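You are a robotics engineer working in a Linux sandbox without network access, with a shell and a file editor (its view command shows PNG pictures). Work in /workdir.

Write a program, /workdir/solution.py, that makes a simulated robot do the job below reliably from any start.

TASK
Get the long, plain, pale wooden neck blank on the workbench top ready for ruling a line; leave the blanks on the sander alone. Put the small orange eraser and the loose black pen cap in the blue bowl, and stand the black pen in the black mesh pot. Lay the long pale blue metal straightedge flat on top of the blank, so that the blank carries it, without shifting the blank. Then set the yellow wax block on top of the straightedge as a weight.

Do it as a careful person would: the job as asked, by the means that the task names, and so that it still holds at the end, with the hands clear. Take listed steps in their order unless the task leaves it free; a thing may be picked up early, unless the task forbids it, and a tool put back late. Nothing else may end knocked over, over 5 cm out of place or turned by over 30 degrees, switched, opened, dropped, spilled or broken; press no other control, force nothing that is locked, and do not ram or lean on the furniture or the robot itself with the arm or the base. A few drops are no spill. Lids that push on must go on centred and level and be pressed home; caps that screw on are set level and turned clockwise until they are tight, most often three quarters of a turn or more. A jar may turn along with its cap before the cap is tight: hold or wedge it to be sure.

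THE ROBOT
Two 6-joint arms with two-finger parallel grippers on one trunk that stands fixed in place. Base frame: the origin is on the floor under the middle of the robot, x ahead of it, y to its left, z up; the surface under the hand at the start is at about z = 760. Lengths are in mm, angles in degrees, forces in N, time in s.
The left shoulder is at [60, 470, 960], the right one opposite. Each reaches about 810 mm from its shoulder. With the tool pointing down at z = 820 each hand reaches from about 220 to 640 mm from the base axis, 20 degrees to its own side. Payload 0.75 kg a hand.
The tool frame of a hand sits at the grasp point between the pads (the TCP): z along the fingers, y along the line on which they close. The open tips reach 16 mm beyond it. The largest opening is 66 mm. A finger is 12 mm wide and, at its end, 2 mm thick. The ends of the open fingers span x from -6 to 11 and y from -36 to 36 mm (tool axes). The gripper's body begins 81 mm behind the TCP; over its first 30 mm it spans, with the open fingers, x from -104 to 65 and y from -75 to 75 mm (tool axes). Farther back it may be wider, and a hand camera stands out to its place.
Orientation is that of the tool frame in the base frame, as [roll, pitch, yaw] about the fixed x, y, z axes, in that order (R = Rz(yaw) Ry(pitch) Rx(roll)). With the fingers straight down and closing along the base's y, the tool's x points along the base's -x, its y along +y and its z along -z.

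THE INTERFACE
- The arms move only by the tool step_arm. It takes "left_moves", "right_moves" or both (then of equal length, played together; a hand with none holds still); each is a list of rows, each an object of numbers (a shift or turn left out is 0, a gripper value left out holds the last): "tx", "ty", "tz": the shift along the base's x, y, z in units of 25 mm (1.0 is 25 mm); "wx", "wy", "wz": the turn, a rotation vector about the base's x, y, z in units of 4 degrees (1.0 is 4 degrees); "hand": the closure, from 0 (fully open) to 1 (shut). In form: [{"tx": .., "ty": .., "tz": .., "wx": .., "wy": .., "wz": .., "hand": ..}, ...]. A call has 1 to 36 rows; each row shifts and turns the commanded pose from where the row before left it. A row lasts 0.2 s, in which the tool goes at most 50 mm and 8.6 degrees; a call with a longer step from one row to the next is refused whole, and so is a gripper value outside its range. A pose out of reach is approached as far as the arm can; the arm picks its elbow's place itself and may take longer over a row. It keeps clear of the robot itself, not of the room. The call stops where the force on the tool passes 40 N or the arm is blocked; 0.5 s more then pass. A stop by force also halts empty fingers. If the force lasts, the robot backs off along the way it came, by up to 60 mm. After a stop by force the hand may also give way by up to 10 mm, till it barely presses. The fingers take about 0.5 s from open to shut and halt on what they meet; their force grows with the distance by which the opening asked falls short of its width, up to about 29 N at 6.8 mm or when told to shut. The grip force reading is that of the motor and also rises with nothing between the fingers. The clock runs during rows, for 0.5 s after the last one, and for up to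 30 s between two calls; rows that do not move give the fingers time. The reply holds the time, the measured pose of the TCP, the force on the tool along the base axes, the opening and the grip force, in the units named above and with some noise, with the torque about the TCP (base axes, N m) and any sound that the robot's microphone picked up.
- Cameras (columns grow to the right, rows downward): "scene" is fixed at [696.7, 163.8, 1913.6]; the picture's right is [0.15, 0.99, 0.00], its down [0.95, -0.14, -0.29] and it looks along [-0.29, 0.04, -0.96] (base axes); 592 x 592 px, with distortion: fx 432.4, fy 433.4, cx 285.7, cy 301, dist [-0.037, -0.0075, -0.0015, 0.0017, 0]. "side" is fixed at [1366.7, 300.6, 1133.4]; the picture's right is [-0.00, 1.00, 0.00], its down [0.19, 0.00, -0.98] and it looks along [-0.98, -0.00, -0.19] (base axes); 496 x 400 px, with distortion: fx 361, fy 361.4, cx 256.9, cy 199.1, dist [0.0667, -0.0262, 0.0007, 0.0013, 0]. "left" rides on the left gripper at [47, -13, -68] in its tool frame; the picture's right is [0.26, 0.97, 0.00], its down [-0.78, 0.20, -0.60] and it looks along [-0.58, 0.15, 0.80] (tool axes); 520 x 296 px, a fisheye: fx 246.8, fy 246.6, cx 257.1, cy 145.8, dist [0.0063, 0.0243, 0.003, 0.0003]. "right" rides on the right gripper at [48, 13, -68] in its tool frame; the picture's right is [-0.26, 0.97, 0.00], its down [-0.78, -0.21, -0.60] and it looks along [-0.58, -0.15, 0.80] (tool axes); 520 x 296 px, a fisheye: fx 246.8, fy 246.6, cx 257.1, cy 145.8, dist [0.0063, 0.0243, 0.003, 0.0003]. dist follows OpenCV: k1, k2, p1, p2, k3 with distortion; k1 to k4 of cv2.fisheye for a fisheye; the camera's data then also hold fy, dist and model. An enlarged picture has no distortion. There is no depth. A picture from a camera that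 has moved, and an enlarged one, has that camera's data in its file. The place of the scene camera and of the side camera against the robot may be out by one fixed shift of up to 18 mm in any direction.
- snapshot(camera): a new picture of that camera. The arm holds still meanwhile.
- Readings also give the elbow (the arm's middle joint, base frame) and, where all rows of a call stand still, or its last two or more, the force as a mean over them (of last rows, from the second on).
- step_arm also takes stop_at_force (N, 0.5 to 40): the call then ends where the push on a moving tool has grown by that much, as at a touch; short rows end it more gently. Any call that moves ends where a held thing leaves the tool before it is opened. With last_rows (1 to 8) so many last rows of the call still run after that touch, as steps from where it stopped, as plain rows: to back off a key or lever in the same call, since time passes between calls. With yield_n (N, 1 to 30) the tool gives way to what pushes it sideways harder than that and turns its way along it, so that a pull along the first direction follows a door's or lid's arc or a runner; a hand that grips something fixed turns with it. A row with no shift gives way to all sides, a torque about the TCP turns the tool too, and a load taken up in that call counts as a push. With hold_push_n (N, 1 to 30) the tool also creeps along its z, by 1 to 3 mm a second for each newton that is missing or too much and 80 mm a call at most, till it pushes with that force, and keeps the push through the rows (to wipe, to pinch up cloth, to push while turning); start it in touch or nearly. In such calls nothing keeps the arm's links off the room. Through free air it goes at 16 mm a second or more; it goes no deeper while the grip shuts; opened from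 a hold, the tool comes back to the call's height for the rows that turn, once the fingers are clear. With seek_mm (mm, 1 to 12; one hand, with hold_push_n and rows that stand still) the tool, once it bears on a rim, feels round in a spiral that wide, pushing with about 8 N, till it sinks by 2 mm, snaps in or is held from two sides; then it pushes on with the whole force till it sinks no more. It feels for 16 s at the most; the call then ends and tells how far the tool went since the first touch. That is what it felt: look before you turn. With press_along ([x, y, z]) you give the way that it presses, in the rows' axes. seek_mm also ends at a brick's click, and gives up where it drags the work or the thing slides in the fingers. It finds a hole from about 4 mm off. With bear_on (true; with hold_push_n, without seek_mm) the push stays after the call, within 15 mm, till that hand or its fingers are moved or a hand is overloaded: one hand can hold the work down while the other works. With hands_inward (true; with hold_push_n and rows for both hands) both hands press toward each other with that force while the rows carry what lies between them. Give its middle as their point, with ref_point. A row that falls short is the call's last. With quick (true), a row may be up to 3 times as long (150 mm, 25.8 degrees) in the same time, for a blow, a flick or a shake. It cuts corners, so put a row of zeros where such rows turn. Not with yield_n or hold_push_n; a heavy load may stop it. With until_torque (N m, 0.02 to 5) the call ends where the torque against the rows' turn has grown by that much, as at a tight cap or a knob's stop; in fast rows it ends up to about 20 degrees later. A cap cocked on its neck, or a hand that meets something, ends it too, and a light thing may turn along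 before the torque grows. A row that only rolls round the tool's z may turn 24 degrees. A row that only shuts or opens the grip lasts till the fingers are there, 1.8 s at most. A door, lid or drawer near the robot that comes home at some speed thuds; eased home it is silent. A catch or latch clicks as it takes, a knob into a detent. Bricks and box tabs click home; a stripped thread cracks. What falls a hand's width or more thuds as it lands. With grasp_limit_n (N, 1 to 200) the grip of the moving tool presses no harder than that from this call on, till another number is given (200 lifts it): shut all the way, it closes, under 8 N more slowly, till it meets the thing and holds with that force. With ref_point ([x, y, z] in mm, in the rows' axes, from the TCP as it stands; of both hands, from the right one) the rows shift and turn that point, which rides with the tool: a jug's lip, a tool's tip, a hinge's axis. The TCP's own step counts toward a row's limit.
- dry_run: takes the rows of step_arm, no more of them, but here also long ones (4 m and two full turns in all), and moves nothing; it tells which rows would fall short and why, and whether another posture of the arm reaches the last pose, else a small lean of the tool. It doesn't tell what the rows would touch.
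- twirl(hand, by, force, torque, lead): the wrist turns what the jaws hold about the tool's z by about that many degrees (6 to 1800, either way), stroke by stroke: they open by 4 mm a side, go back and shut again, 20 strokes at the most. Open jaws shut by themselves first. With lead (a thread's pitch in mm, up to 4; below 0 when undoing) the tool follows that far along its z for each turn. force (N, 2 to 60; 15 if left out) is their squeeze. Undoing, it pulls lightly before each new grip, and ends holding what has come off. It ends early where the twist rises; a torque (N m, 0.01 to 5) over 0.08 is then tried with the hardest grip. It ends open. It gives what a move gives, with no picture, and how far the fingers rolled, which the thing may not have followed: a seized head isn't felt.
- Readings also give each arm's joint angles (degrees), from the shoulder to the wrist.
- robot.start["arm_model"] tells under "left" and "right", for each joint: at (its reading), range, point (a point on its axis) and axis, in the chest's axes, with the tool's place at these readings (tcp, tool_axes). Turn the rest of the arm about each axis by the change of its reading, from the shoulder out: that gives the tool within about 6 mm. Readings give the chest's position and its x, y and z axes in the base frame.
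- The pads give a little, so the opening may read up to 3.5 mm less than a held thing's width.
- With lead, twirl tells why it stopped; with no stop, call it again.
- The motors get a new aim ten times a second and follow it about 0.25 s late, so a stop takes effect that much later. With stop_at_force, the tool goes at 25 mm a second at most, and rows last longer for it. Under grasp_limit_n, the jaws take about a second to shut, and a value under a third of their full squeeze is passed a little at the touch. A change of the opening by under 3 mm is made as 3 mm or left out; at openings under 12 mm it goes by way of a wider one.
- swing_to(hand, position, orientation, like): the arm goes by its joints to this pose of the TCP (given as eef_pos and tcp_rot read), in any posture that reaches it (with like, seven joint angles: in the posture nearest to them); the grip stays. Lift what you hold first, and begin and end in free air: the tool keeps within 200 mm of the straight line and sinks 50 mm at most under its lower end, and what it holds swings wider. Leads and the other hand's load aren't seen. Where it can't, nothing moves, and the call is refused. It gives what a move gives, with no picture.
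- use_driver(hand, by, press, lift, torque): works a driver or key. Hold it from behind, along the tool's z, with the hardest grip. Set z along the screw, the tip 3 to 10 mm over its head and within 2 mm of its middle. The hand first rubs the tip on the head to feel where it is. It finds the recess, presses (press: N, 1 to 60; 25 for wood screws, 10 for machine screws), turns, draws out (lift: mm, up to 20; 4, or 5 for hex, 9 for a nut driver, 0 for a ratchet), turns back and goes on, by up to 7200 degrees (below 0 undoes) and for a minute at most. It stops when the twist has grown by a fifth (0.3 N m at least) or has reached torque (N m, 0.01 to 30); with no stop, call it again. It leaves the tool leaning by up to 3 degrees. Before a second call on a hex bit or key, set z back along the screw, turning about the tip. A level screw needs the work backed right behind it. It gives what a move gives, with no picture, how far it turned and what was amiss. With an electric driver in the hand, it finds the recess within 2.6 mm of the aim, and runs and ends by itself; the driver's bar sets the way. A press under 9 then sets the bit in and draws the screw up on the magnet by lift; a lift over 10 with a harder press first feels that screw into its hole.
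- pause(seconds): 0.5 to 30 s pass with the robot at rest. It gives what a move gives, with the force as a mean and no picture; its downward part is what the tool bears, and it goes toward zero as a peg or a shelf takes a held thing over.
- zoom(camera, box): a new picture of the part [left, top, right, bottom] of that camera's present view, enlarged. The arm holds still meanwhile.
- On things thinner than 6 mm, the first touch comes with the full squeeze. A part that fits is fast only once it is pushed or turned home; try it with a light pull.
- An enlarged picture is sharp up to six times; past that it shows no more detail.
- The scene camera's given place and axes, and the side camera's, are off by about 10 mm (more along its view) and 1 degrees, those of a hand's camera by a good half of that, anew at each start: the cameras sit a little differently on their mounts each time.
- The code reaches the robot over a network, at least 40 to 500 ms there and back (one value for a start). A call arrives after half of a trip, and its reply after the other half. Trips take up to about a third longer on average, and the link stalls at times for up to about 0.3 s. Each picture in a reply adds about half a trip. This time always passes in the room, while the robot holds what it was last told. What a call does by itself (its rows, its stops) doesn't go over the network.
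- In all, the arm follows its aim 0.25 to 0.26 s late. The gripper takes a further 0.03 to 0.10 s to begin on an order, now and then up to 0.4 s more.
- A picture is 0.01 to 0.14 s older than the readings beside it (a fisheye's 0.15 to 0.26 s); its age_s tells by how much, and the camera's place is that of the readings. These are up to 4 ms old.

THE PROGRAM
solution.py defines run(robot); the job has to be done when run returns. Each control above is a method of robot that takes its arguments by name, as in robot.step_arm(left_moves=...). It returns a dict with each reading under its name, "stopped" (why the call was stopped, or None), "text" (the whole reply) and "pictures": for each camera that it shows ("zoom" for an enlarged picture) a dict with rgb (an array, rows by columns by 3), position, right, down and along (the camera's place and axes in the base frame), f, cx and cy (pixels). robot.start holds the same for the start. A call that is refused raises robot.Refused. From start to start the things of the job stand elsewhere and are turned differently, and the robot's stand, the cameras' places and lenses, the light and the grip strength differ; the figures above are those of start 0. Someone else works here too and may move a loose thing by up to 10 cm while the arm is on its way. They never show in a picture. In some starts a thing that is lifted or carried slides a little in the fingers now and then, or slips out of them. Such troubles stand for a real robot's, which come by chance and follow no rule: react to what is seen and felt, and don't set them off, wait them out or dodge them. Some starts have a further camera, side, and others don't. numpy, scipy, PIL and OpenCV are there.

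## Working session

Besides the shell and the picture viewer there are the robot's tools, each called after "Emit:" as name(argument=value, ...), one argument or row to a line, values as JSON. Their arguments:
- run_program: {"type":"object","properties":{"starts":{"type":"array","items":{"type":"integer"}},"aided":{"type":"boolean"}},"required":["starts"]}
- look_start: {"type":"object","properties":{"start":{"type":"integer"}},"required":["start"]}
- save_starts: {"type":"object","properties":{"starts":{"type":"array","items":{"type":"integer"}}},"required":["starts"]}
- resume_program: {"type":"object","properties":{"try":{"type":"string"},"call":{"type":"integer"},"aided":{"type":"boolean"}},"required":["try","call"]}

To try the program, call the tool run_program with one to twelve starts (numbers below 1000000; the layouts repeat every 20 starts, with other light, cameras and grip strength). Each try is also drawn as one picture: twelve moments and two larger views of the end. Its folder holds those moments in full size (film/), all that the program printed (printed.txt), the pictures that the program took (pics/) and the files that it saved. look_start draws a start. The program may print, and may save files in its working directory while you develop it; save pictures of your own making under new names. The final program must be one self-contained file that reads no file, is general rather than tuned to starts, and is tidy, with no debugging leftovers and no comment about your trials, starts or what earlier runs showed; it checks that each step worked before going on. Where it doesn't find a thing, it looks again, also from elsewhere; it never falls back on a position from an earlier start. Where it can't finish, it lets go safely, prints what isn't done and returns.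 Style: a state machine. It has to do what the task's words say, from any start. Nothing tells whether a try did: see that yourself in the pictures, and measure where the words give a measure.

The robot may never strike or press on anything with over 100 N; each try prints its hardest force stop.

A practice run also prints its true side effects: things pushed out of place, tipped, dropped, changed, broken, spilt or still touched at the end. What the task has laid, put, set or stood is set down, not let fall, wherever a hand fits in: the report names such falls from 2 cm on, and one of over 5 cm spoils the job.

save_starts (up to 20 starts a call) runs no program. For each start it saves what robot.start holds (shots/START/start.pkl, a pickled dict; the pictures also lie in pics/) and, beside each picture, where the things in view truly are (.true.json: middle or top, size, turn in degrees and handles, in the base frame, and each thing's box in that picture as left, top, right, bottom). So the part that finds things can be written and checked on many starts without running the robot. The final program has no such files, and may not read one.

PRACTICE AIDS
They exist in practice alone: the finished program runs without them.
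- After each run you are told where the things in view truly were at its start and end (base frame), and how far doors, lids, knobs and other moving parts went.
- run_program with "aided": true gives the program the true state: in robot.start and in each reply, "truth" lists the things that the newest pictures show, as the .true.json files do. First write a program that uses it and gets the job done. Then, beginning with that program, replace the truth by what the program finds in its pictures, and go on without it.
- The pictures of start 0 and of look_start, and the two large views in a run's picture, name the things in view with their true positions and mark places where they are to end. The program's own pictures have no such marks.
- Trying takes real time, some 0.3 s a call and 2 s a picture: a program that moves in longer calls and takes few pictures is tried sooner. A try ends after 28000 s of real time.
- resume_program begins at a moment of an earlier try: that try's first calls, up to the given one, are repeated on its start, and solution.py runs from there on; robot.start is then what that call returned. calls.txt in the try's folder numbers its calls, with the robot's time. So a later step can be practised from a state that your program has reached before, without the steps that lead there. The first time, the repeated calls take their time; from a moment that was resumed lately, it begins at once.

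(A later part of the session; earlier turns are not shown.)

```bash
cd /workdir; cat src/p4_calib.py src/p5_world.py
```

```text
# ---------------------------------------------------------------------------------- calibration

def texture(colours, seen):
    """Band-passed lightness, zero where nothing is seen."""
    weight = seen.astype(np.float32)
    lightness = np.log(colours.mean(axis=-1) + 0.1) * weight
    fine, broad = (cv2.GaussianBlur(lightness, (0, 0), sigma)
                   / np.maximum(cv2.GaussianBlur(weight, (0, 0), sigma), 1e-3) for sigma in (1, 5))
    return (fine - broad) * weight


class BenchMap:
    """The texture of the bench and of the bars' tops at 1 mm a cell, from the scene camera."""

    HALF = 16                   # half the side of a patch that is matched

    def __init__(self, view, blank, straightedge):
        self.eye = view.eye
        self.layers = {}
        low, high = blank.pose[:2, 3] - [180, 540], blank.pose[:2, 3] + [420, 540]
        for level in (BENCH, BAR_TOP):
            grid = plane_grid(low, high, level, 1.0)
            colours, seen = view.sample(grid)
            if level == BENCH:
                bare = np.abs(np.log(cv2.GaussianBlur(colours, (0, 0), 3))).max(axis=-1) < 0.33
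                seen &= cv2.erode(bare.astype(np.uint8), disc(15)) > 0
                seen &= blank.local(grid)[..., 1] < -45
            else:
                seen &= np.maximum(blank.inset(grid), straightedge.inset(grid)) > 2
            self.layers[level] = (grid, texture(colours, seen), seen)

    def forget_bars(self):
        self.layers.pop(BAR_TOP, None)

    def match(self, camera, to_world, radius):
        """Map points and the pixels at which the camera shows them, sought within `radius` mm."""
        points, pixels = [], []
        half, wide = self.HALF, self.HALF + radius
        for grid, mapped, usable in self.layers.values():
            world = to_world(grid)
            colours, seen = camera.sample(world)
            offset = world - camera.pose[:3, 3]
            seen &= (offset**2).sum(axis=-1) < -3.0 * camera.focal[0] * offset[..., 2]
            if radius < 8:
                seen &= usable
            found = np.pad(texture(colours / 128, seen), radius)
            cover = cv2.blur((seen & usable).astype(np.float32), (2 * half + 1,) * 2,
                             borderType=cv2.BORDER_CONSTANT)
            cells = np.argwhere(cover[half:-half:11, half:-half:half] > 0.85) * [11, half] + half
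            for i, j in cells[::len(cells) // 110 + 1]:
                scores = cv2.matchTemplate(found[i - half:i + wide + radius + 1, j - half:j + wide + radius + 1],
                                           mapped[i - half:i + half + 1, j - half:j + half + 1],
                                           cv2.TM_CCOEFF_NORMED)
                a, b = np.unravel_index(scores.argmax(), scores.shape)
                if scores[a, b] < 0.5 or min(a, b) == 0 or max(a, b) == 2 * radius:
                    continue
                shift = [peak - radius + (low - high) / (2 * (low + high - 2 * top) - 1e-9)
                         for peak, (low, top, high) in ((a, scores[a - 1:a + 2, b]), (b, scores[a, b - 1:b + 2]))]
                points.append(grid[i, j])
                pixels.append(camera.project(to_world(grid[i, j] + [*shift, 0])))
        return np.reshape(points, (-1, 3)), np.reshape(pixels, (-1, 2))


@dataclass
class Sight:
    """A hand picture that was matched against the map."""
    camera: Camera
    reading: np.ndarray         # the tool pose as the motors read it
    joints: np.ndarray
    points: np.ndarray
    pixels: np.ndarray


class Calibration:
    """What the robot's readings get wrong, estimated from the hand camera's pictures.

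    The unknowns are the scene camera's pose, the hand camera's mount, an offset for each joint,
    the height of the robot's stand and, for each picture, a small pose error of its own.
    """

    SCENE, MOUNT, OFFSETS, STAND = slice(0, 6), slice(6, 12), slice(12, 18), 18
    SPREAD = np.array([12, 12, 20, 1, 1, 1] + [6, 6, 6, 0.5, 0.5, 0.5] + [2] * 6 + [2])
    SIGHT_SPREAD = np.array([0.8, 0.8, 0.8, 0.1, 0.1, 0.1])

    def __init__(self, kinematics, mount):
        self.kinematics = kinematics
        self.nominal_mount = mount
        self.values = np.zeros(len(self.SPREAD))
        self.expected, self.spread = self.values.copy(), self.SPREAD.astype(float)
        self.local = np.eye(4)      # what the newest picture adds to the model
        self.sights = []
        self.map = None
        self.finger_misfit = lambda change: np.zeros(1)

    def scene_pose(self, camera):
        return displaced(camera.given, self.values[self.SCENE])

    def mount(self, values):
        return displaced(self.nominal_mount, values[self.MOUNT])

    def modelled_tool(self, reading, joints, values):
        forward = self.kinematics.forward
        error = forward(joints + values[self.OFFSETS]) @ np.linalg.inv(forward(joints))
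        return raised(error @ reading, values[self.STAND])

    def true_tool(self, reading, joints):
        return self.local @ self.modelled_tool(reading, joints, self.values)

    def joints_for(self, tool):
        """The joint readings at which the tool truly has this pose."""
        modelled = raised(np.linalg.inv(self.local) @ tool, -self.values[self.STAND])
        return self.kinematics.inverse(modelled) - self.values[self.OFFSETS]

    def to_world(self, points, values=None):
        """Where map points truly lie."""
        change = (self.values if values is None else values)[self.SCENE]
        rays = (points - self.map.eye) @ rotation(change[3:]).T
        eye = self.map.eye + change[:3]
        return eye + rays * (points[..., 2:] - eye[2]) / rays[..., 2:]

    def fit_fingers(self, cameras, gap):
        """Find the camera's mount from the outline of the open fingers, dark in every picture."""
        greys = [camera.rgb.mean(axis=-1) for camera in cameras]
        lightest = np.max([grey / np.percentile(grey, 75) for grey in greys], axis=0)
        dark = cv2.resize(lightest, None, fx=3, fy=3, interpolation=cv2.INTER_CUBIC) < 0.55
        distance = np.where(dark, 0.5 - distance_transform_edt(dark), distance_transform_edt(~dark) - 0.5) / 3
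        distance, outline = cv2.GaussianBlur(distance, (0, 0), 1.5), finger_outline(gap)

        def misfit(change):
            pixels = cameras[0].project(outline, displaced(self.nominal_mount, change))
            return map_coordinates(distance, 3 * pixels.T[::-1] + 1, order=1, mode='nearest') / 0.6

        spread = self.SPREAD[self.MOUNT]
        fit = min((least_squares(lambda change: np.r_[misfit(change), change / spread], [x, y, 0, 0, 0, 0],
                                 loss='soft_l1', x_scale=spread) for x, y in product((-10, 0, 10), repeat=2)),
                  key=lambda fit: fit.cost)
        good = np.mean(np.abs(misfit(fit.x)) < 1.5) > 0.85
        if good:
            self.values[self.MOUNT], self.finger_misfit = fit.x, misfit
        return good

    def resect(self, camera, points, pixels, spread):
        """Move the camera to the pose that most matches agree on; tell which ones do."""
        world, start = self.to_world(points), camera.pose

        def misfit(change):
            return camera.project(world, displaced(start, change)) - pixels

        error = misfit(np.zeros(6))
        slopes = np.stack([misfit(change) - error for change in np.diag(spread) / 100], -1) * 100
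        triples = np.random.default_rng(0).integers(len(points), size=(3000, 3))
        rows, wanted = slopes[triples].reshape(-1, 6, 6), -error[triples].reshape(-1, 6, 1)
        trials = np.linalg.solve(rows.swapaxes(1, 2) @ rows + np.eye(6), rows.swapaxes(1, 2) @ wanted)[..., 0]
        agreed = np.linalg.norm(error + np.einsum('pij,tj->tpi', slopes, trials), axis=-1) < 3
        best = agreed.sum(axis=1).argmax()
        change = least_squares(lambda change: np.r_[misfit(change)[agreed[best]].ravel(), change / spread],
                               trials[best] * spread, loss='cauchy', f_scale=0.7, x_scale=spread).x
        camera.pose = displaced(start, change)
        return np.linalg.norm(misfit(change), axis=1) < 1.5

    def place(self, camera, joints):
        """Give a hand picture its true pose, by the map if it matches, else by the model."""
        reading = camera.given @ np.linalg.inv(self.nominal_mount)
        expected = self.true_tool(reading, joints) @ self.mount(self.values)
        camera.pose = expected
        for radius in (10, 4) if len(self.sights) >= 3 else (75, 20, 8, 4):
            points, pixels = self.map.match(camera, self.to_world, radius)
            spread = np.repeat([0.5, 0.08], 3) * radius
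            agreed = self.resect(camera, points, pixels, spread) if len(points) >= 8 else []
            if sum(agreed) < 6:
                break
        self.dbg = (sum(agreed), len(agreed))
        if sum(agreed) < max(15, 0.5 * len(agreed)):
            camera.pose = expected
            return False
        self.sights.append(Sight(camera, reading, joints, points[agreed], pixels[agreed]))
        del self.sights[5:-4]
        self.adjust()
        return True

    def fix_map(self):
        """Keep the map where it is from now on, so that places seen at different times agree."""
        self.expected[self.SCENE], self.spread[self.SCENE] = self.values[self.SCENE], 0.001

    def adjust(self):
        """Fit all unknowns to the matched pictures and the fingers' outline."""
        count = len(self.SPREAD)
        spread = np.r_[self.spread, np.tile(self.SIGHT_SPREAD, len(self.sights))]
        nothing = np.zeros(len(spread) - count)

        def modelled(sight, values):
            return self.modelled_tool(sight.reading, sight.joints, values) @ self.mount(values)

        def misfit(values):
            parts = [(values - np.r_[self.expected, nothing]) / spread, self.finger_misfit(values[self.MOUNT])]
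            for sight, own in zip(self.sights, values[count:].reshape(-1, 6)):
                pixels = sight.camera.project(self.to_world(sight.points, values),
                                              displaced(modelled(sight, values), own))
                parts.append((pixels - sight.pixels).ravel() / (0.07 * np.sqrt(len(pixels) + 20)))
            return np.concatenate(parts)

        values = least_squares(misfit, np.r_[self.values, nothing], x_scale=spread, ftol=1e-4, max_nfev=15).x
        newest = self.sights[-1]
        newest.camera.pose = displaced(modelled(newest, values), values[-6:])
        self.values = values[:count]
        self.local = newest.camera.pose @ np.linalg.inv(modelled(newest, values))
        self.dbg2 = values[count:].reshape(-1, 6)


# ---------------------------------------------------------------------------------- the workplace

BOWL_FLOOR, BOWL_RIM = BENCH + 3, BENCH + 50
POT_FLOOR, POT_RIM, POT_RADIUS = BENCH + 4, BENCH + 98, 40.0


class Workplace:
    """The things of the job and where they were last seen."""

    def __init__(self):
        self.blank = Bar('neck blank', 822, (59, 45), -0.5)
        self.straightedge = Bar('straightedge', 1020, (44, 44), 1.0)
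        self.eraser = Thing('eraser', block(62, 22, 12) + 12 * X, tinted(37, 21, 0.15, 0.25), 360,
                            hull=block(38, 22.5, 12.5), mark=((31, 0, 12), (1.05, 1.12, 1.12)), sure=0.66)
        self.cap = Thing('pen cap', rod((35, 2), (21, 6)), thin_and_black, 180, hull=rod((21, 5), (8, 6)))
        self.pen = Thing('pen', rod((70, 3), (55, 4.5)), thin_and_black, 180)
        self.wax = Thing('wax block', block(70, 45, 22), tinted(84, 12, 0.22, 0.38), 180)
        self.bowl = Thing('bowl', vessel((8, 47), (50, 55)), tinted(-135, 25, 0.2, 0.33), 0)
        self.pot = Thing('pot', vessel((0, POT_RADIUS), (98, POT_RADIUS)), black_mesh, 0, sure=0.72)
        self.things = [self.bowl, self.pot, self.wax, self.eraser, self.pen, self.cap]
        self.pen_in_pot = False

    def area(self):
        """The corners of the part of the bench that the job takes place on."""
        middle = self.blank.pose[:2, 3]
        return middle - [95, 490], middle + [330, 400]

    def bare_bench(self):
        """Points that mostly show the bare bench."""
        if self.blank.pose is None:
            return plane_grid((450, 0), (700, 700), BENCH, 8)
        return plane_grid(self.blank.pose[:2, 3] + [50, -450], self.area()[1], BENCH, 8)

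    @staticmethod
    def apart(points, thing):
        """The level distance of points from a thing's middle."""
        if thing.pose is None:
            return np.full(points.shape[:-1], np.inf)
        return np.linalg.norm(points[..., :2] - thing.position[:2], axis=-1)

    def resting_place(self, thing, eye, point):
        """Where a thing that was seen at this point truly lies: on a bar, in the bowl or on the bench."""
        def at_level(level):
            half = thing.size[2] / 2
            return sighted_at(level + half, point + half * Z, eye) - half * Z

        if thing not in (self.bowl, self.pot):
            for bar in (self.straightedge, self.blank):
                if bar.inset(at_level(bar.position[2])) > -3 or bar.inset(at_level(BENCH)) > -2:
                    return at_level(bar.position[2])
            if self.apart(at_level(BOWL_FLOOR), self.bowl) < 50:
                return at_level(BOWL_FLOOR)
        return at_level(BENCH)

    def blind_spots(self, thing, points, eye):
        """Where the eye would miss the thing: behind the bowl's wall or, if black, against the gap."""
        at_rim = self.apart(sighted_at(BOWL_RIM, points, eye), self.bowl)
        behind_wall = (self.apart(points, self.bowl) < 50) & (at_rim > 52)
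        insets = np.array([bar.inset(sighted_at(BAR_TOP, points, eye)) for bar in (self.blank, self.straightedge)])
        in_gap = (insets.max(axis=0) < 1.5) & (insets.sum(axis=0) > -40)
        return behind_wall | (in_gap & (thing.evidence is thin_and_black))

    def find(self, thing, view, radius=None):
        """Look for a thing within `radius` of its last place, or else on the whole bench."""
        low, high = self.area()
        level = BAR_TOP
        if thing in (self.bowl, self.pot):
            low, level = low + [100, 0], BENCH
        else:
            view = replace(view, blind=partial(self.blind_spots, thing))
        if radius is not None:
            low, high = (np.clip(thing.position[:2] + shift, low, high) for shift in (-radius, radius))
            level = thing.position[2]

        def allowed(points):
            free = ((low <= points[..., :2]) & (points[..., :2] <= high)).all(axis=-1)
            if thing in (self.pen, self.cap) and self.pot.pose is not None:
                free &= self.pot.outside(self.pot.pose, view.eye, points) > 4
            if thing is self.cap and self.pen.pose is not None:
                free &= self.pen.distance(points) > 6
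            return free

        guesses = [(guess, level) for guess in thing.candidates(view, low, high, level, allowed)]
        if thing.pose is not None:
            guesses.append(([*thing.position[:2], heading(thing.pose[:, 0])], thing.position[2]))
        fits = []
        for guess, level in guesses:
            quality, pose = thing.fit(view, guess, level)
            rest = self.resting_place(thing, view.eye, pose[:3, 3])
            if abs(rest[2] - level) > 0.5:
                quality, pose = thing.fit(view, [*rest[:2], heading(pose[:, 0])], rest[2])
            expected = np.exp(-(self.apart(pose[:3, 3], thing) / 25)**2)
            fits.append(((quality + 0.15 * expected) * allowed(pose[:3, 3]), pose))
        quality, pose = max(fits, key=lambda fit: fit[0], default=(0, None))
        self.dbg = fits
        if quality < thing.sure:
            return False
        if thing.period == 180 and thing.pose is not None and pose[:, 0] @ thing.pose[:, 0] < 0:
            pose = pose @ frame(0, rotation(180 * Z))
        thing.pose = pose
        return True

    def sees_pen_in_pot(self, view):
        """Look for a thick black line that rises out of the pot and over its rim."""
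        middle = self.pot.position[:2]
        rim, foot = np.array([(np.r_[middle + top, POT_RIM], np.r_[middle + end, POT_FLOOR])
                              for top in circle(POT_RADIUS - 7, 90)
                              for end in (*circle(POT_RADIUS - 8, 16), *circle(16, 8))
                              if top @ end <= 0]).swapaxes(0, 1)
        along = unit(rim - foot)[:, None]
        axis = foot[:, None] + np.linspace(80, 126, 16)[:, None] * along
        across = unit(np.cross(along, axis - view.eye))
        samples = [view.sample(axis + offset * across) for offset in (-8, -1.5, 0, 1.5, 8)]
        left, *core, right = (colours.max(axis=-1) for colours, _ in samples)
        core = np.max(core, axis=0)
        line = ramp(core / np.minimum(left, right), 0.8, 0.5) * ramp(core, 0.65, 0.45)
        score = (line * np.all([seen for _, seen in samples], axis=0)).mean(axis=1).max()
        self.dbg = score
        return score > 0.5

    def find_bars(self, view, stretch=False):
        """Find the straightedge, on the blank or beside it, and the blank unless it is covered."""
        if not self.straightedge.locate(view, self.blank, stretch):
            return False
        return self.blank_covered or self.blank.locate(view, stretch=stretch)

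    @property
    def blank_covered(self):
        return self.straightedge.pose is not None and self.straightedge.position[2] > BAR_TOP + 10

    def room(self, points, moved, hollow=False):
        """The distance of each point from the nearest obstacle other than `moved`."""
        height = points[:, 2]
        bowl, pot = (np.c_[self.apart(points, thing), height] for thing in (self.bowl, self.pot))
        distances = [height - BENCH, points[:, 1] - self.area()[0][1],
                     *(line_distance(bowl, (foot, BENCH), (54, BOWL_RIM - 1)) - 3 for foot in (46, 54))]
        if hollow:
            distances.append(line_distance(pot, (POT_RADIUS - 2, BENCH), (POT_RADIUS - 2, POT_RIM)) - 12)
        else:
            grown = np.array([POT_RADIUS + 4, POT_RIM + 2]) + self.pen_in_pot * np.array([25, 42])
            distances.append(box_distance(pot, -grown, grown))
        for thing in (self.blank, self.straightedge, self.wax, self.eraser, self.pen, self.cap):
            if thing is not moved and thing.pose is not None:
                distances.append(thing.distance(points))
        return np.min(distances, axis=0)
```

```bash
cd /workdir; cat src/p6_plan.py src/p7_arm.py
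```

```text
# ---------------------------------------------------------------------------------- planning

DOWN = np.diag([-1.0, 1.0, -1.0])   # fingers straight down, closing along y
HOVER = 65.0                        # height above a grasp or set-down from which the hand looks


@dataclass
class Handling:
    """How a thing is taken between the fingers."""
    width: float
    opening: float              # of the fingers on the way down
    letting_go: float           # opening that frees it
    tip_height: float           # of the fingertips above what the thing rests on
    force: float
    places: tuple = (0,)        # where along the thing the fingers may go
    leans: tuple = (0, 10, 20, 30)      # of the hand about the line on which the fingers close
    rolls: tuple = (0, 10)              # of the hand about the thing's length
    touch: float = 0.0                  # how much deeper the fingertips feel for what it rests on
    lift: float = HOVER
    pace: float = 20.0                  # mm a row while it is carried
    cramped: dict = None                # other values of the above, for when it lies close to something

    def grasps(self):
        leans, rolls = ({*angles, *np.negative(angles).tolist()} for angles in (self.leans, self.rolls))
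        return [Grasp(self, *choice) for choice in product(self.places, (0, 180), leans, rolls)]


@dataclass
class Grasp:
    handling: Handling
    place: float
    flip: float
    lean: float
    roll: float

    def tool(self, roll):
        """The tool's pose in the thing's frame."""
        axes = rotation(roll * X) @ rotation(self.lean * Y) @ rotation(self.flip * Z) @ DOWN
        dip = abs(axes[2, 0]) * TIP_WIDTH / 2 + abs(axes[2, 1]) * self.handling.opening / 2
        return frame([self.place, 0, self.handling.tip_height + dip] - axes @ TIP, axes)

    @property
    def approach(self):
        return self.tool(self.roll)

    @property
    def lookout(self):
        """The pose before the approach, from which the hand camera has the thing in view."""
        return self.approach @ frame([8, 0, -HOVER])

    @property
    def holding(self):
        """The pads square the thing up as they close, which takes the roll out."""
        return self.tool(0)


@dataclass
class Site:
    """Where a thing is to be set down, and how much play it has there."""
    middle: np.ndarray          # of the floor that it is to rest on
    yaws: tuple
    play: tuple                 # first search steps for along, aside, yaw, tilt, roll and height
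    aside: float = 0.0          # wanted offset from the middle, across the thing
    upright: bool = False
    hover: float = HOVER
    early: float = 15.0         # how far above the floor it may come to rest


class Planner:
    """Picks hand poses that the arm reaches easily and that keep clear of everything else."""

    def __init__(self, kinematics, workplace):
        self.kinematics = kinematics
        self.workplace = workplace

    def strain(self, tool):
        """Grows near full stretch, near a joint's stop and near a straight wrist."""
        joints = self.kinematics.inverse(tool)
        low, high = self.kinematics.limits.T
        stretch = np.linalg.norm(self.kinematics.to_wrist(tool))
        excess = np.r_[(stretch - 545) / 8, (stretch - 580) / 1.5, (28 - joints[4]) / 4,
                       (20 - np.minimum(joints - low, high - joints)) / 2]
        return (np.maximum(excess, 0)**2).sum() + (joints[5] / 150)**2

    def crowding(self, tool, gap, moved):
        """Grows as the hand nears an obstacle; parts far from the fingertips need more room."""
        points = hand_points(gap)
        wanted = 0.13 * (TIP[2] - points[:, 2])
        return max((wanted - self.workplace.room(carry(tool, points), moved)).max(), 0)**2

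    def clear_above(self, tool, gap):
        """This pose of the empty hand, raised as far as it takes to keep well clear of everything."""
        while self.crowding(raised(tool, -15), gap, None) > 0:
            tool = raised(tool, 10)
        return tool

    def set_down(self, thing, grasp, holding, site):
        """The cost and the tool pose of the best way to set the held thing down."""
        middle = (thing.body.min(axis=0) + thing.body.max(axis=0)) / 2
        stance = rotation(-90 * np.sign(grasp.place) * Y) if site.upright else np.eye(3)

        def resting(values):
            along, aside, yaw, tilt, roll, height = values
            axes = rotation(yaw * Z) @ rotation(tilt * Y) @ rotation(roll * X) @ stance
            depth = -((thing.body - middle) @ axes[2]).min()
            centre = site.middle + rotation(yaw * Z) @ [along, aside, depth + abs(height)]
            return frame(centre - axes @ middle, axes)

        def cost(values):
            along, aside, _, tilt, roll, height = values
            pose = resting(values)
            tool = pose @ holding
            squeeze = min(self.workplace.room(carry(pose, thing.body) + Z, thing, hollow=True).min() - 1, 0)
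            wishes = np.array([along / 8, (abs(aside) - site.aside) / 5, tilt / 8, roll / 10, height / 3])
            return (wishes @ wishes + squeeze**2 + self.crowding(tool, grasp.handling.letting_go, thing)
                    + max(self.strain(tool), self.strain(raised(tool, site.hover))))

        starts = [[0, aside, yaw, 0, 0, 0] for yaw in site.yaws for aside in {site.aside, -site.aside}]
        rough = [climb(lambda values: -cost(values), start, 2 * np.array(site.play) * [0, 0, 0, 1, 1, 0], 1)
                 for start in starts]
        best, score = max((climb(lambda values: -cost(values), start, site.play, 3)
                           for start, _ in sorted(rough, key=lambda found: -found[1])[:3]),
                          key=lambda found: found[1])
        return -score, resting(best) @ holding

    def effort(self, thing, grasp):
        """The cost of taking the thing, where it lies now, with this grasp."""
        tool = thing.pose @ grasp.approach
        return (max(self.strain(tool), self.strain(raised(tool, HOVER))) + (grasp.lean / 20)**2
                + (grasp.roll / 6)**2 + self.crowding(tool, grasp.handling.opening, thing))

    def grasp(self, thing, handling, site):
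        """The grasp that costs least, counting the set-down that it leads to."""
        options = [(self.effort(thing, grasp), grasp) for grasp in handling.grasps()]
        if handling.cramped:
            cramped = replace(handling, **handling.cramped)
            options += [(self.effort(thing, grasp) + 25, grasp) for grasp in cramped.grasps()]
        best, least, tried = None, 200, set()
        for cost, grasp in sorted(options, key=lambda option: option[0]):
            kind = (grasp.place, grasp.flip, grasp.lean)
            if cost < least and kind not in tried and len(tried) < 16:
                tried.add(kind)
                cost += self.set_down(thing, grasp, grasp.holding, site)[0]
                if cost < least:
                    best, least = grasp, cost
        self.dbg = least
        if best is None:
            raise Setback(f'the hand cannot take the {thing.name} from where it lies to where it belongs')
        return best

    def arc(self, start, goal, points, bend=0.0):
        """Poses from start to goal as the joints swing evenly, bent aside by a share of the distance.

        The lowest of these points of the tool frame changes its height evenly, too.
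        """
        first, last = self.kinematics.inverse(start), self.kinematics.inverse(goal)
        aside = bend * np.cross(Z, goal[:3, 3] - start[:3, 3])
        heights = np.linspace(bottom(start, points), bottom(goal, points), 40)
        poses = []
        for share, height in zip(np.linspace(0, 1, 40), heights):
            pose = frame(np.sin(np.pi * share) * aside) @ self.kinematics.forward(first + share * (last - first))
            poses.append(raised(pose, height - bottom(pose, points)))
        return poses

    def lowest_arc(self, start, goal, points, bend, moved):
        """The lowest arc on which these points of the tool frame keep clear of everything."""
        low, high = sorted(bottom(pose, points) for pose in (start, goal))
        for margin in (14 if moved else 22, 6, 0):
            for height in np.arange(low, max(high, BENCH + 250) + 6, 6):
                ends = (raised(pose, max(height - bottom(pose, points), 0)) for pose in (start, goal))
                poses = self.arc(*ends, points, bend)
                if self.workplace.room(np.vstack([carry(pose, points) for pose in poses]), moved).min() > margin:
                    return poses
        return poses

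    def way(self, start, goal, gap, load, moved):
        """A clear way for the hand and for the held thing `moved`, of which `load` are points.

        A thing is carried low, round the pot and not over the gap between the bars.
        """
        def cost(bend, poses):
            place, positions = self.workplace, np.array(poses)[:, :3, 3]
            from_pot = np.minimum(place.apart(positions, place.pot).min(), 100)
            from_gap = np.minimum(-place.straightedge.inset(positions).max(), 40)
            return (30 * abs(bend) + positions[:, 2].mean() - from_pot - 3 * from_gap
                    + max(map(self.strain, poses[::4])))

        points = np.vstack([hand_points(gap), load])
        bends = np.linspace(-0.4, 0.4, 9) if moved else [0.0]
        ways = {bend: self.lowest_arc(start, goal, points, bend, moved) for bend in bends}
        return ways[min(ways, key=lambda bend: cost(bend, ways[bend]))]


# ---------------------------------------------------------------------------------- moving and looking

REST = {'tx': 0.0}                  # a row in which the arm stands still


def row(change):
    return dict(zip(('tx', 'ty', 'tz', 'wx', 'wy', 'wz'), (change / np.repeat([25, 4], 3)).tolist()))


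def rows_between(poses, pace):
    """Rows for step_arm along these poses, easing in and out, `pace` mm a row at the most."""
    steps = np.array([difference(after, before) for before, after in zip(poses, poses[1:])])
    effort = np.maximum(np.linalg.norm(steps[:, :3], axis=1) / pace,
                        np.linalg.norm(steps[:, 3:], axis=1) / min(pace / 3.5, 7)) + 1e-6
    marks = np.r_[0, np.cumsum(effort)]
    count = int(marks[-1]) + 3
    speeds = np.minimum(np.minimum(np.arange(1, count + 1), np.arange(count, 0, -1)) / 3, 1)
    stations = [poses[0]]
    for mark in np.cumsum(speeds) / speeds.sum() * marks[-1]:
        leg = min(np.searchsorted(marks, mark), len(steps)) - 1
        stations.append(displaced(poses[leg], steps[leg] * (mark - marks[leg]) / effort[leg]))
    return [row(difference(after, before)) for before, after in zip(stations, stations[1:])]


class Arm:
    """The left arm, moved in true poses: each move starts from what the joints read."""

    def __init__(self, robot):
        self.robot = robot
        self.kinematics = Kinematics(robot.start)
        self.read(robot.start)
        mount = np.linalg.inv(self.reading) @ Camera(robot.start['pictures']['left']).given
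        self.calibration = Calibration(self.kinematics, mount)
        self.load = np.zeros((0, 3))    # points of the held thing, in the tool frame
        self.held_gap, self.pace = 0.0, 32.0
        self.play = np.zeros(6)         # how far each joint trails its command, by friction

    def read(self, reply):
        self.reading = frame(reply['left_eef_pos'],
                             Rotation.from_euler('xyz', reply['left_tcp_rot'], degrees=True).as_matrix())
        self.joints = np.array(reply['left_joint angles'], float)[Kinematics.USED]
        self.gap = reply['left_finger_gap']
        self.force = np.array(reply['left_force'], float)

    @property
    def pose(self):
        return self.calibration.true_tool(self.reading, self.joints)

    @property
    def give(self):
        """How many mm the soft joints yield to a newton that pushes the tool up."""
        return 0.1 + (np.linalg.norm(self.pose[:2, 3] - self.kinematics.shoulder[:2]) / 490)**2

    @property
    def holds_something(self):
        return len(self.load) > 0 and self.gap > 0.4 * self.held_gap

    def send(self, rows, **options):
        for first in range(0, len(rows), 36):
            reply = self.robot.step_arm(left_moves=rows[first:first + 36], **options)
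            self.read(reply)
            if reply['stopped']:
                raise Setback(f'a move was stopped: {reply["stopped"]}')
            if len(self.load) and not self.holds_something:
                raise Setback('the held thing has left the fingers')

    def measure_play(self):
        """Rock the joints to and fro: at each reversal they lose twice their play."""
        swing, losses = np.array([2.0, -5.0, 4.0, 2.0, 2.0, 2.0]), []
        for sign in (1, -1, 1, -1, 1):
            before = self.kinematics.inverse(self.reading)
            self.send(rows_between([self.reading, self.kinematics.forward(before + sign * swing)], 12) + [REST])
            losses.append(np.abs(swing) - np.abs(self.kinematics.inverse(self.reading) - before))
        self.play = np.clip(np.mean(losses[1:], axis=0) / 2, 0, 2.5)

    def follow(self, poses, pace=None):
        """Go through these poses. Each joint is led by its play, which is let out again at the end."""
        path = [self.calibration.joints_for(pose) for pose in (self.pose, *poses)]
        lead, commands = np.zeros(6), [path[0]]
        for before, after in zip(path, path[1:]):
            lead = np.clip(lead + (after - before) / 0.2, -1, 1)
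            commands += [before + lead * self.play, after + lead * self.play]
        commands = [self.kinematics.forward(joints) for joints in commands]
        let_out = row(difference(self.kinematics.forward(path[-1]), commands[-1]))
        self.send(rows_between(commands, pace or self.pace) + [REST, REST, let_out])

    def straight_to(self, goal, pace=None):
        start = self.pose
        change = difference(goal, start)
        shares = np.linspace(0, 1, int(np.linalg.norm(change[:3]) / 12) + 2)[1:]
        self.follow([displaced(start, share * change) for share in shares], pace)

    def settle(self, goal, near=3.0, tries=3):
        """Move to a pose, and again while the soft joints leave the tool more than `near` mm off."""
        for _ in range(tries):
            error = difference(goal, self.pose)
            if np.linalg.norm(error[:3]) < near and np.linalg.norm(error[3:]) < near / 3:
                return
            self.straight_to(goal)

    def lower(self, goal, slack, early):
        """Come down by halves, keeping over the goal, and stop on meeting something.

        Within `slack` mm of the goal a light touch counts; up to `early` mm above it is no setback.
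        """
        unmade = np.zeros(6)            # what was commanded since the tool last sank freely
        for _ in range(14):
            start = self.pose
            error = difference(goal, start)
            height, push = -error[2], -unmade[2]
            if height < 0.8 or push > 1.5 + self.give * (3.5 if height < slack else 10):
                break
            drop = max(height, 1.5) if height < 5 else height / 2 + 1
            change = np.r_[error[:2], -drop, error[3:]]
            if height < 2.5 or (height < slack and push > 0):
                change = np.r_[-drop * Z, 0, 0, 0]
            elif np.linalg.norm(error[:2]) > 3 + height / 5:
                change[2] = 0
            self.straight_to(displaced(start, change), pace=min(self.pace, 7 + drop / 3))
            made = difference(self.pose, start)
            unmade = np.zeros(6) if made[2] < 0.6 * change[2] else unmade + change - made
        if push > 2:
            self.send([row(np.r_[Z, 0, 0, 0] - unmade)])
        if height > early:
            raise Setback(f'the hand met something {height:.0f} mm above where it was going')

    def open(self, gap):
        self.load, self.pace = np.zeros((0, 3)), 32.0
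        self.send([{'hand': 1 - gap / OPEN}, REST])

    def shut(self, force):
        self.send([{'hand': 1.0}] + [REST] * 4, grasp_limit_n=force)

    def hold(self, load, pace):
        self.load, self.held_gap, self.pace = load, self.gap, pace

    def wait(self):
        self.read(self.robot.pause(seconds=0.6))

    def hand_camera(self):
        self.wait()
        return Camera(self.robot.snapshot(camera='left')['pictures']['left'])

    def match(self, camera, joints):
        """Mask the fingers and their load in a hand picture and give it its true pose."""
        camera.pose = self.calibration.mount(self.calibration.values)
        for side in (-1, 1):
            camera.hide(finger_points(self.gap, side), 4)
        if len(self.load):
            camera.hide(self.load, 10)
        return self.calibration.place(camera, joints)

    def mask(self, camera, tool):
        """Give a scene picture its true pose and mark what the arm covers with its tool at this pose."""
        camera.pose = self.calibration.scene_pose(camera)
        elbow, wrist, _ = self.kinematics.links(self.kinematics.inverse(tool))
        ball = 45 * np.vstack([np.eye(3), -np.eye(3)])
        parts = [carry(tool, points) for points in
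                 (finger_points(self.gap, -1), finger_points(self.gap, 1), HAND_BODY)]
        parts += [np.vstack([one + ball, other + ball]) for one, other in
                  ((self.kinematics.shoulder, elbow), (elbow, wrist), (wrist, carry(tool, -120 * Z)))]
        for points in parts:
            camera.hide(points, int(camera.focal[0] / 200))
        return camera

    def leaves_in_sight(self, tool, points):
        """The share of the points that the scene camera would see with the tool at this pose."""
        return self.mask(Camera(self.robot.start['pictures']['scene']), tool).sample(points[None])[1].mean()

    def scene_cameras(self, spots):
        """The scene camera's whole picture and an enlargement round each spot."""
        whole = Camera(self.robot.snapshot(camera='scene')['pictures']['scene'])
        return [self.mask(camera, self.pose) for camera in (whole, *(self.enlarge(whole, spot) for spot in spots))]

    def enlarge(self, whole, spot):
        half = 260 * whole.focal[0] / np.linalg.norm(spot - whole.pose[:3, 3])
        middle = np.clip(whole.project(spot), half, np.array(whole.rgb.shape[1::-1]) - half)
        box = np.r_[middle - half, middle + half].astype(int).tolist()
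        return Camera(self.robot.zoom(camera='scene', box=box)['pictures']['zoom'])
```

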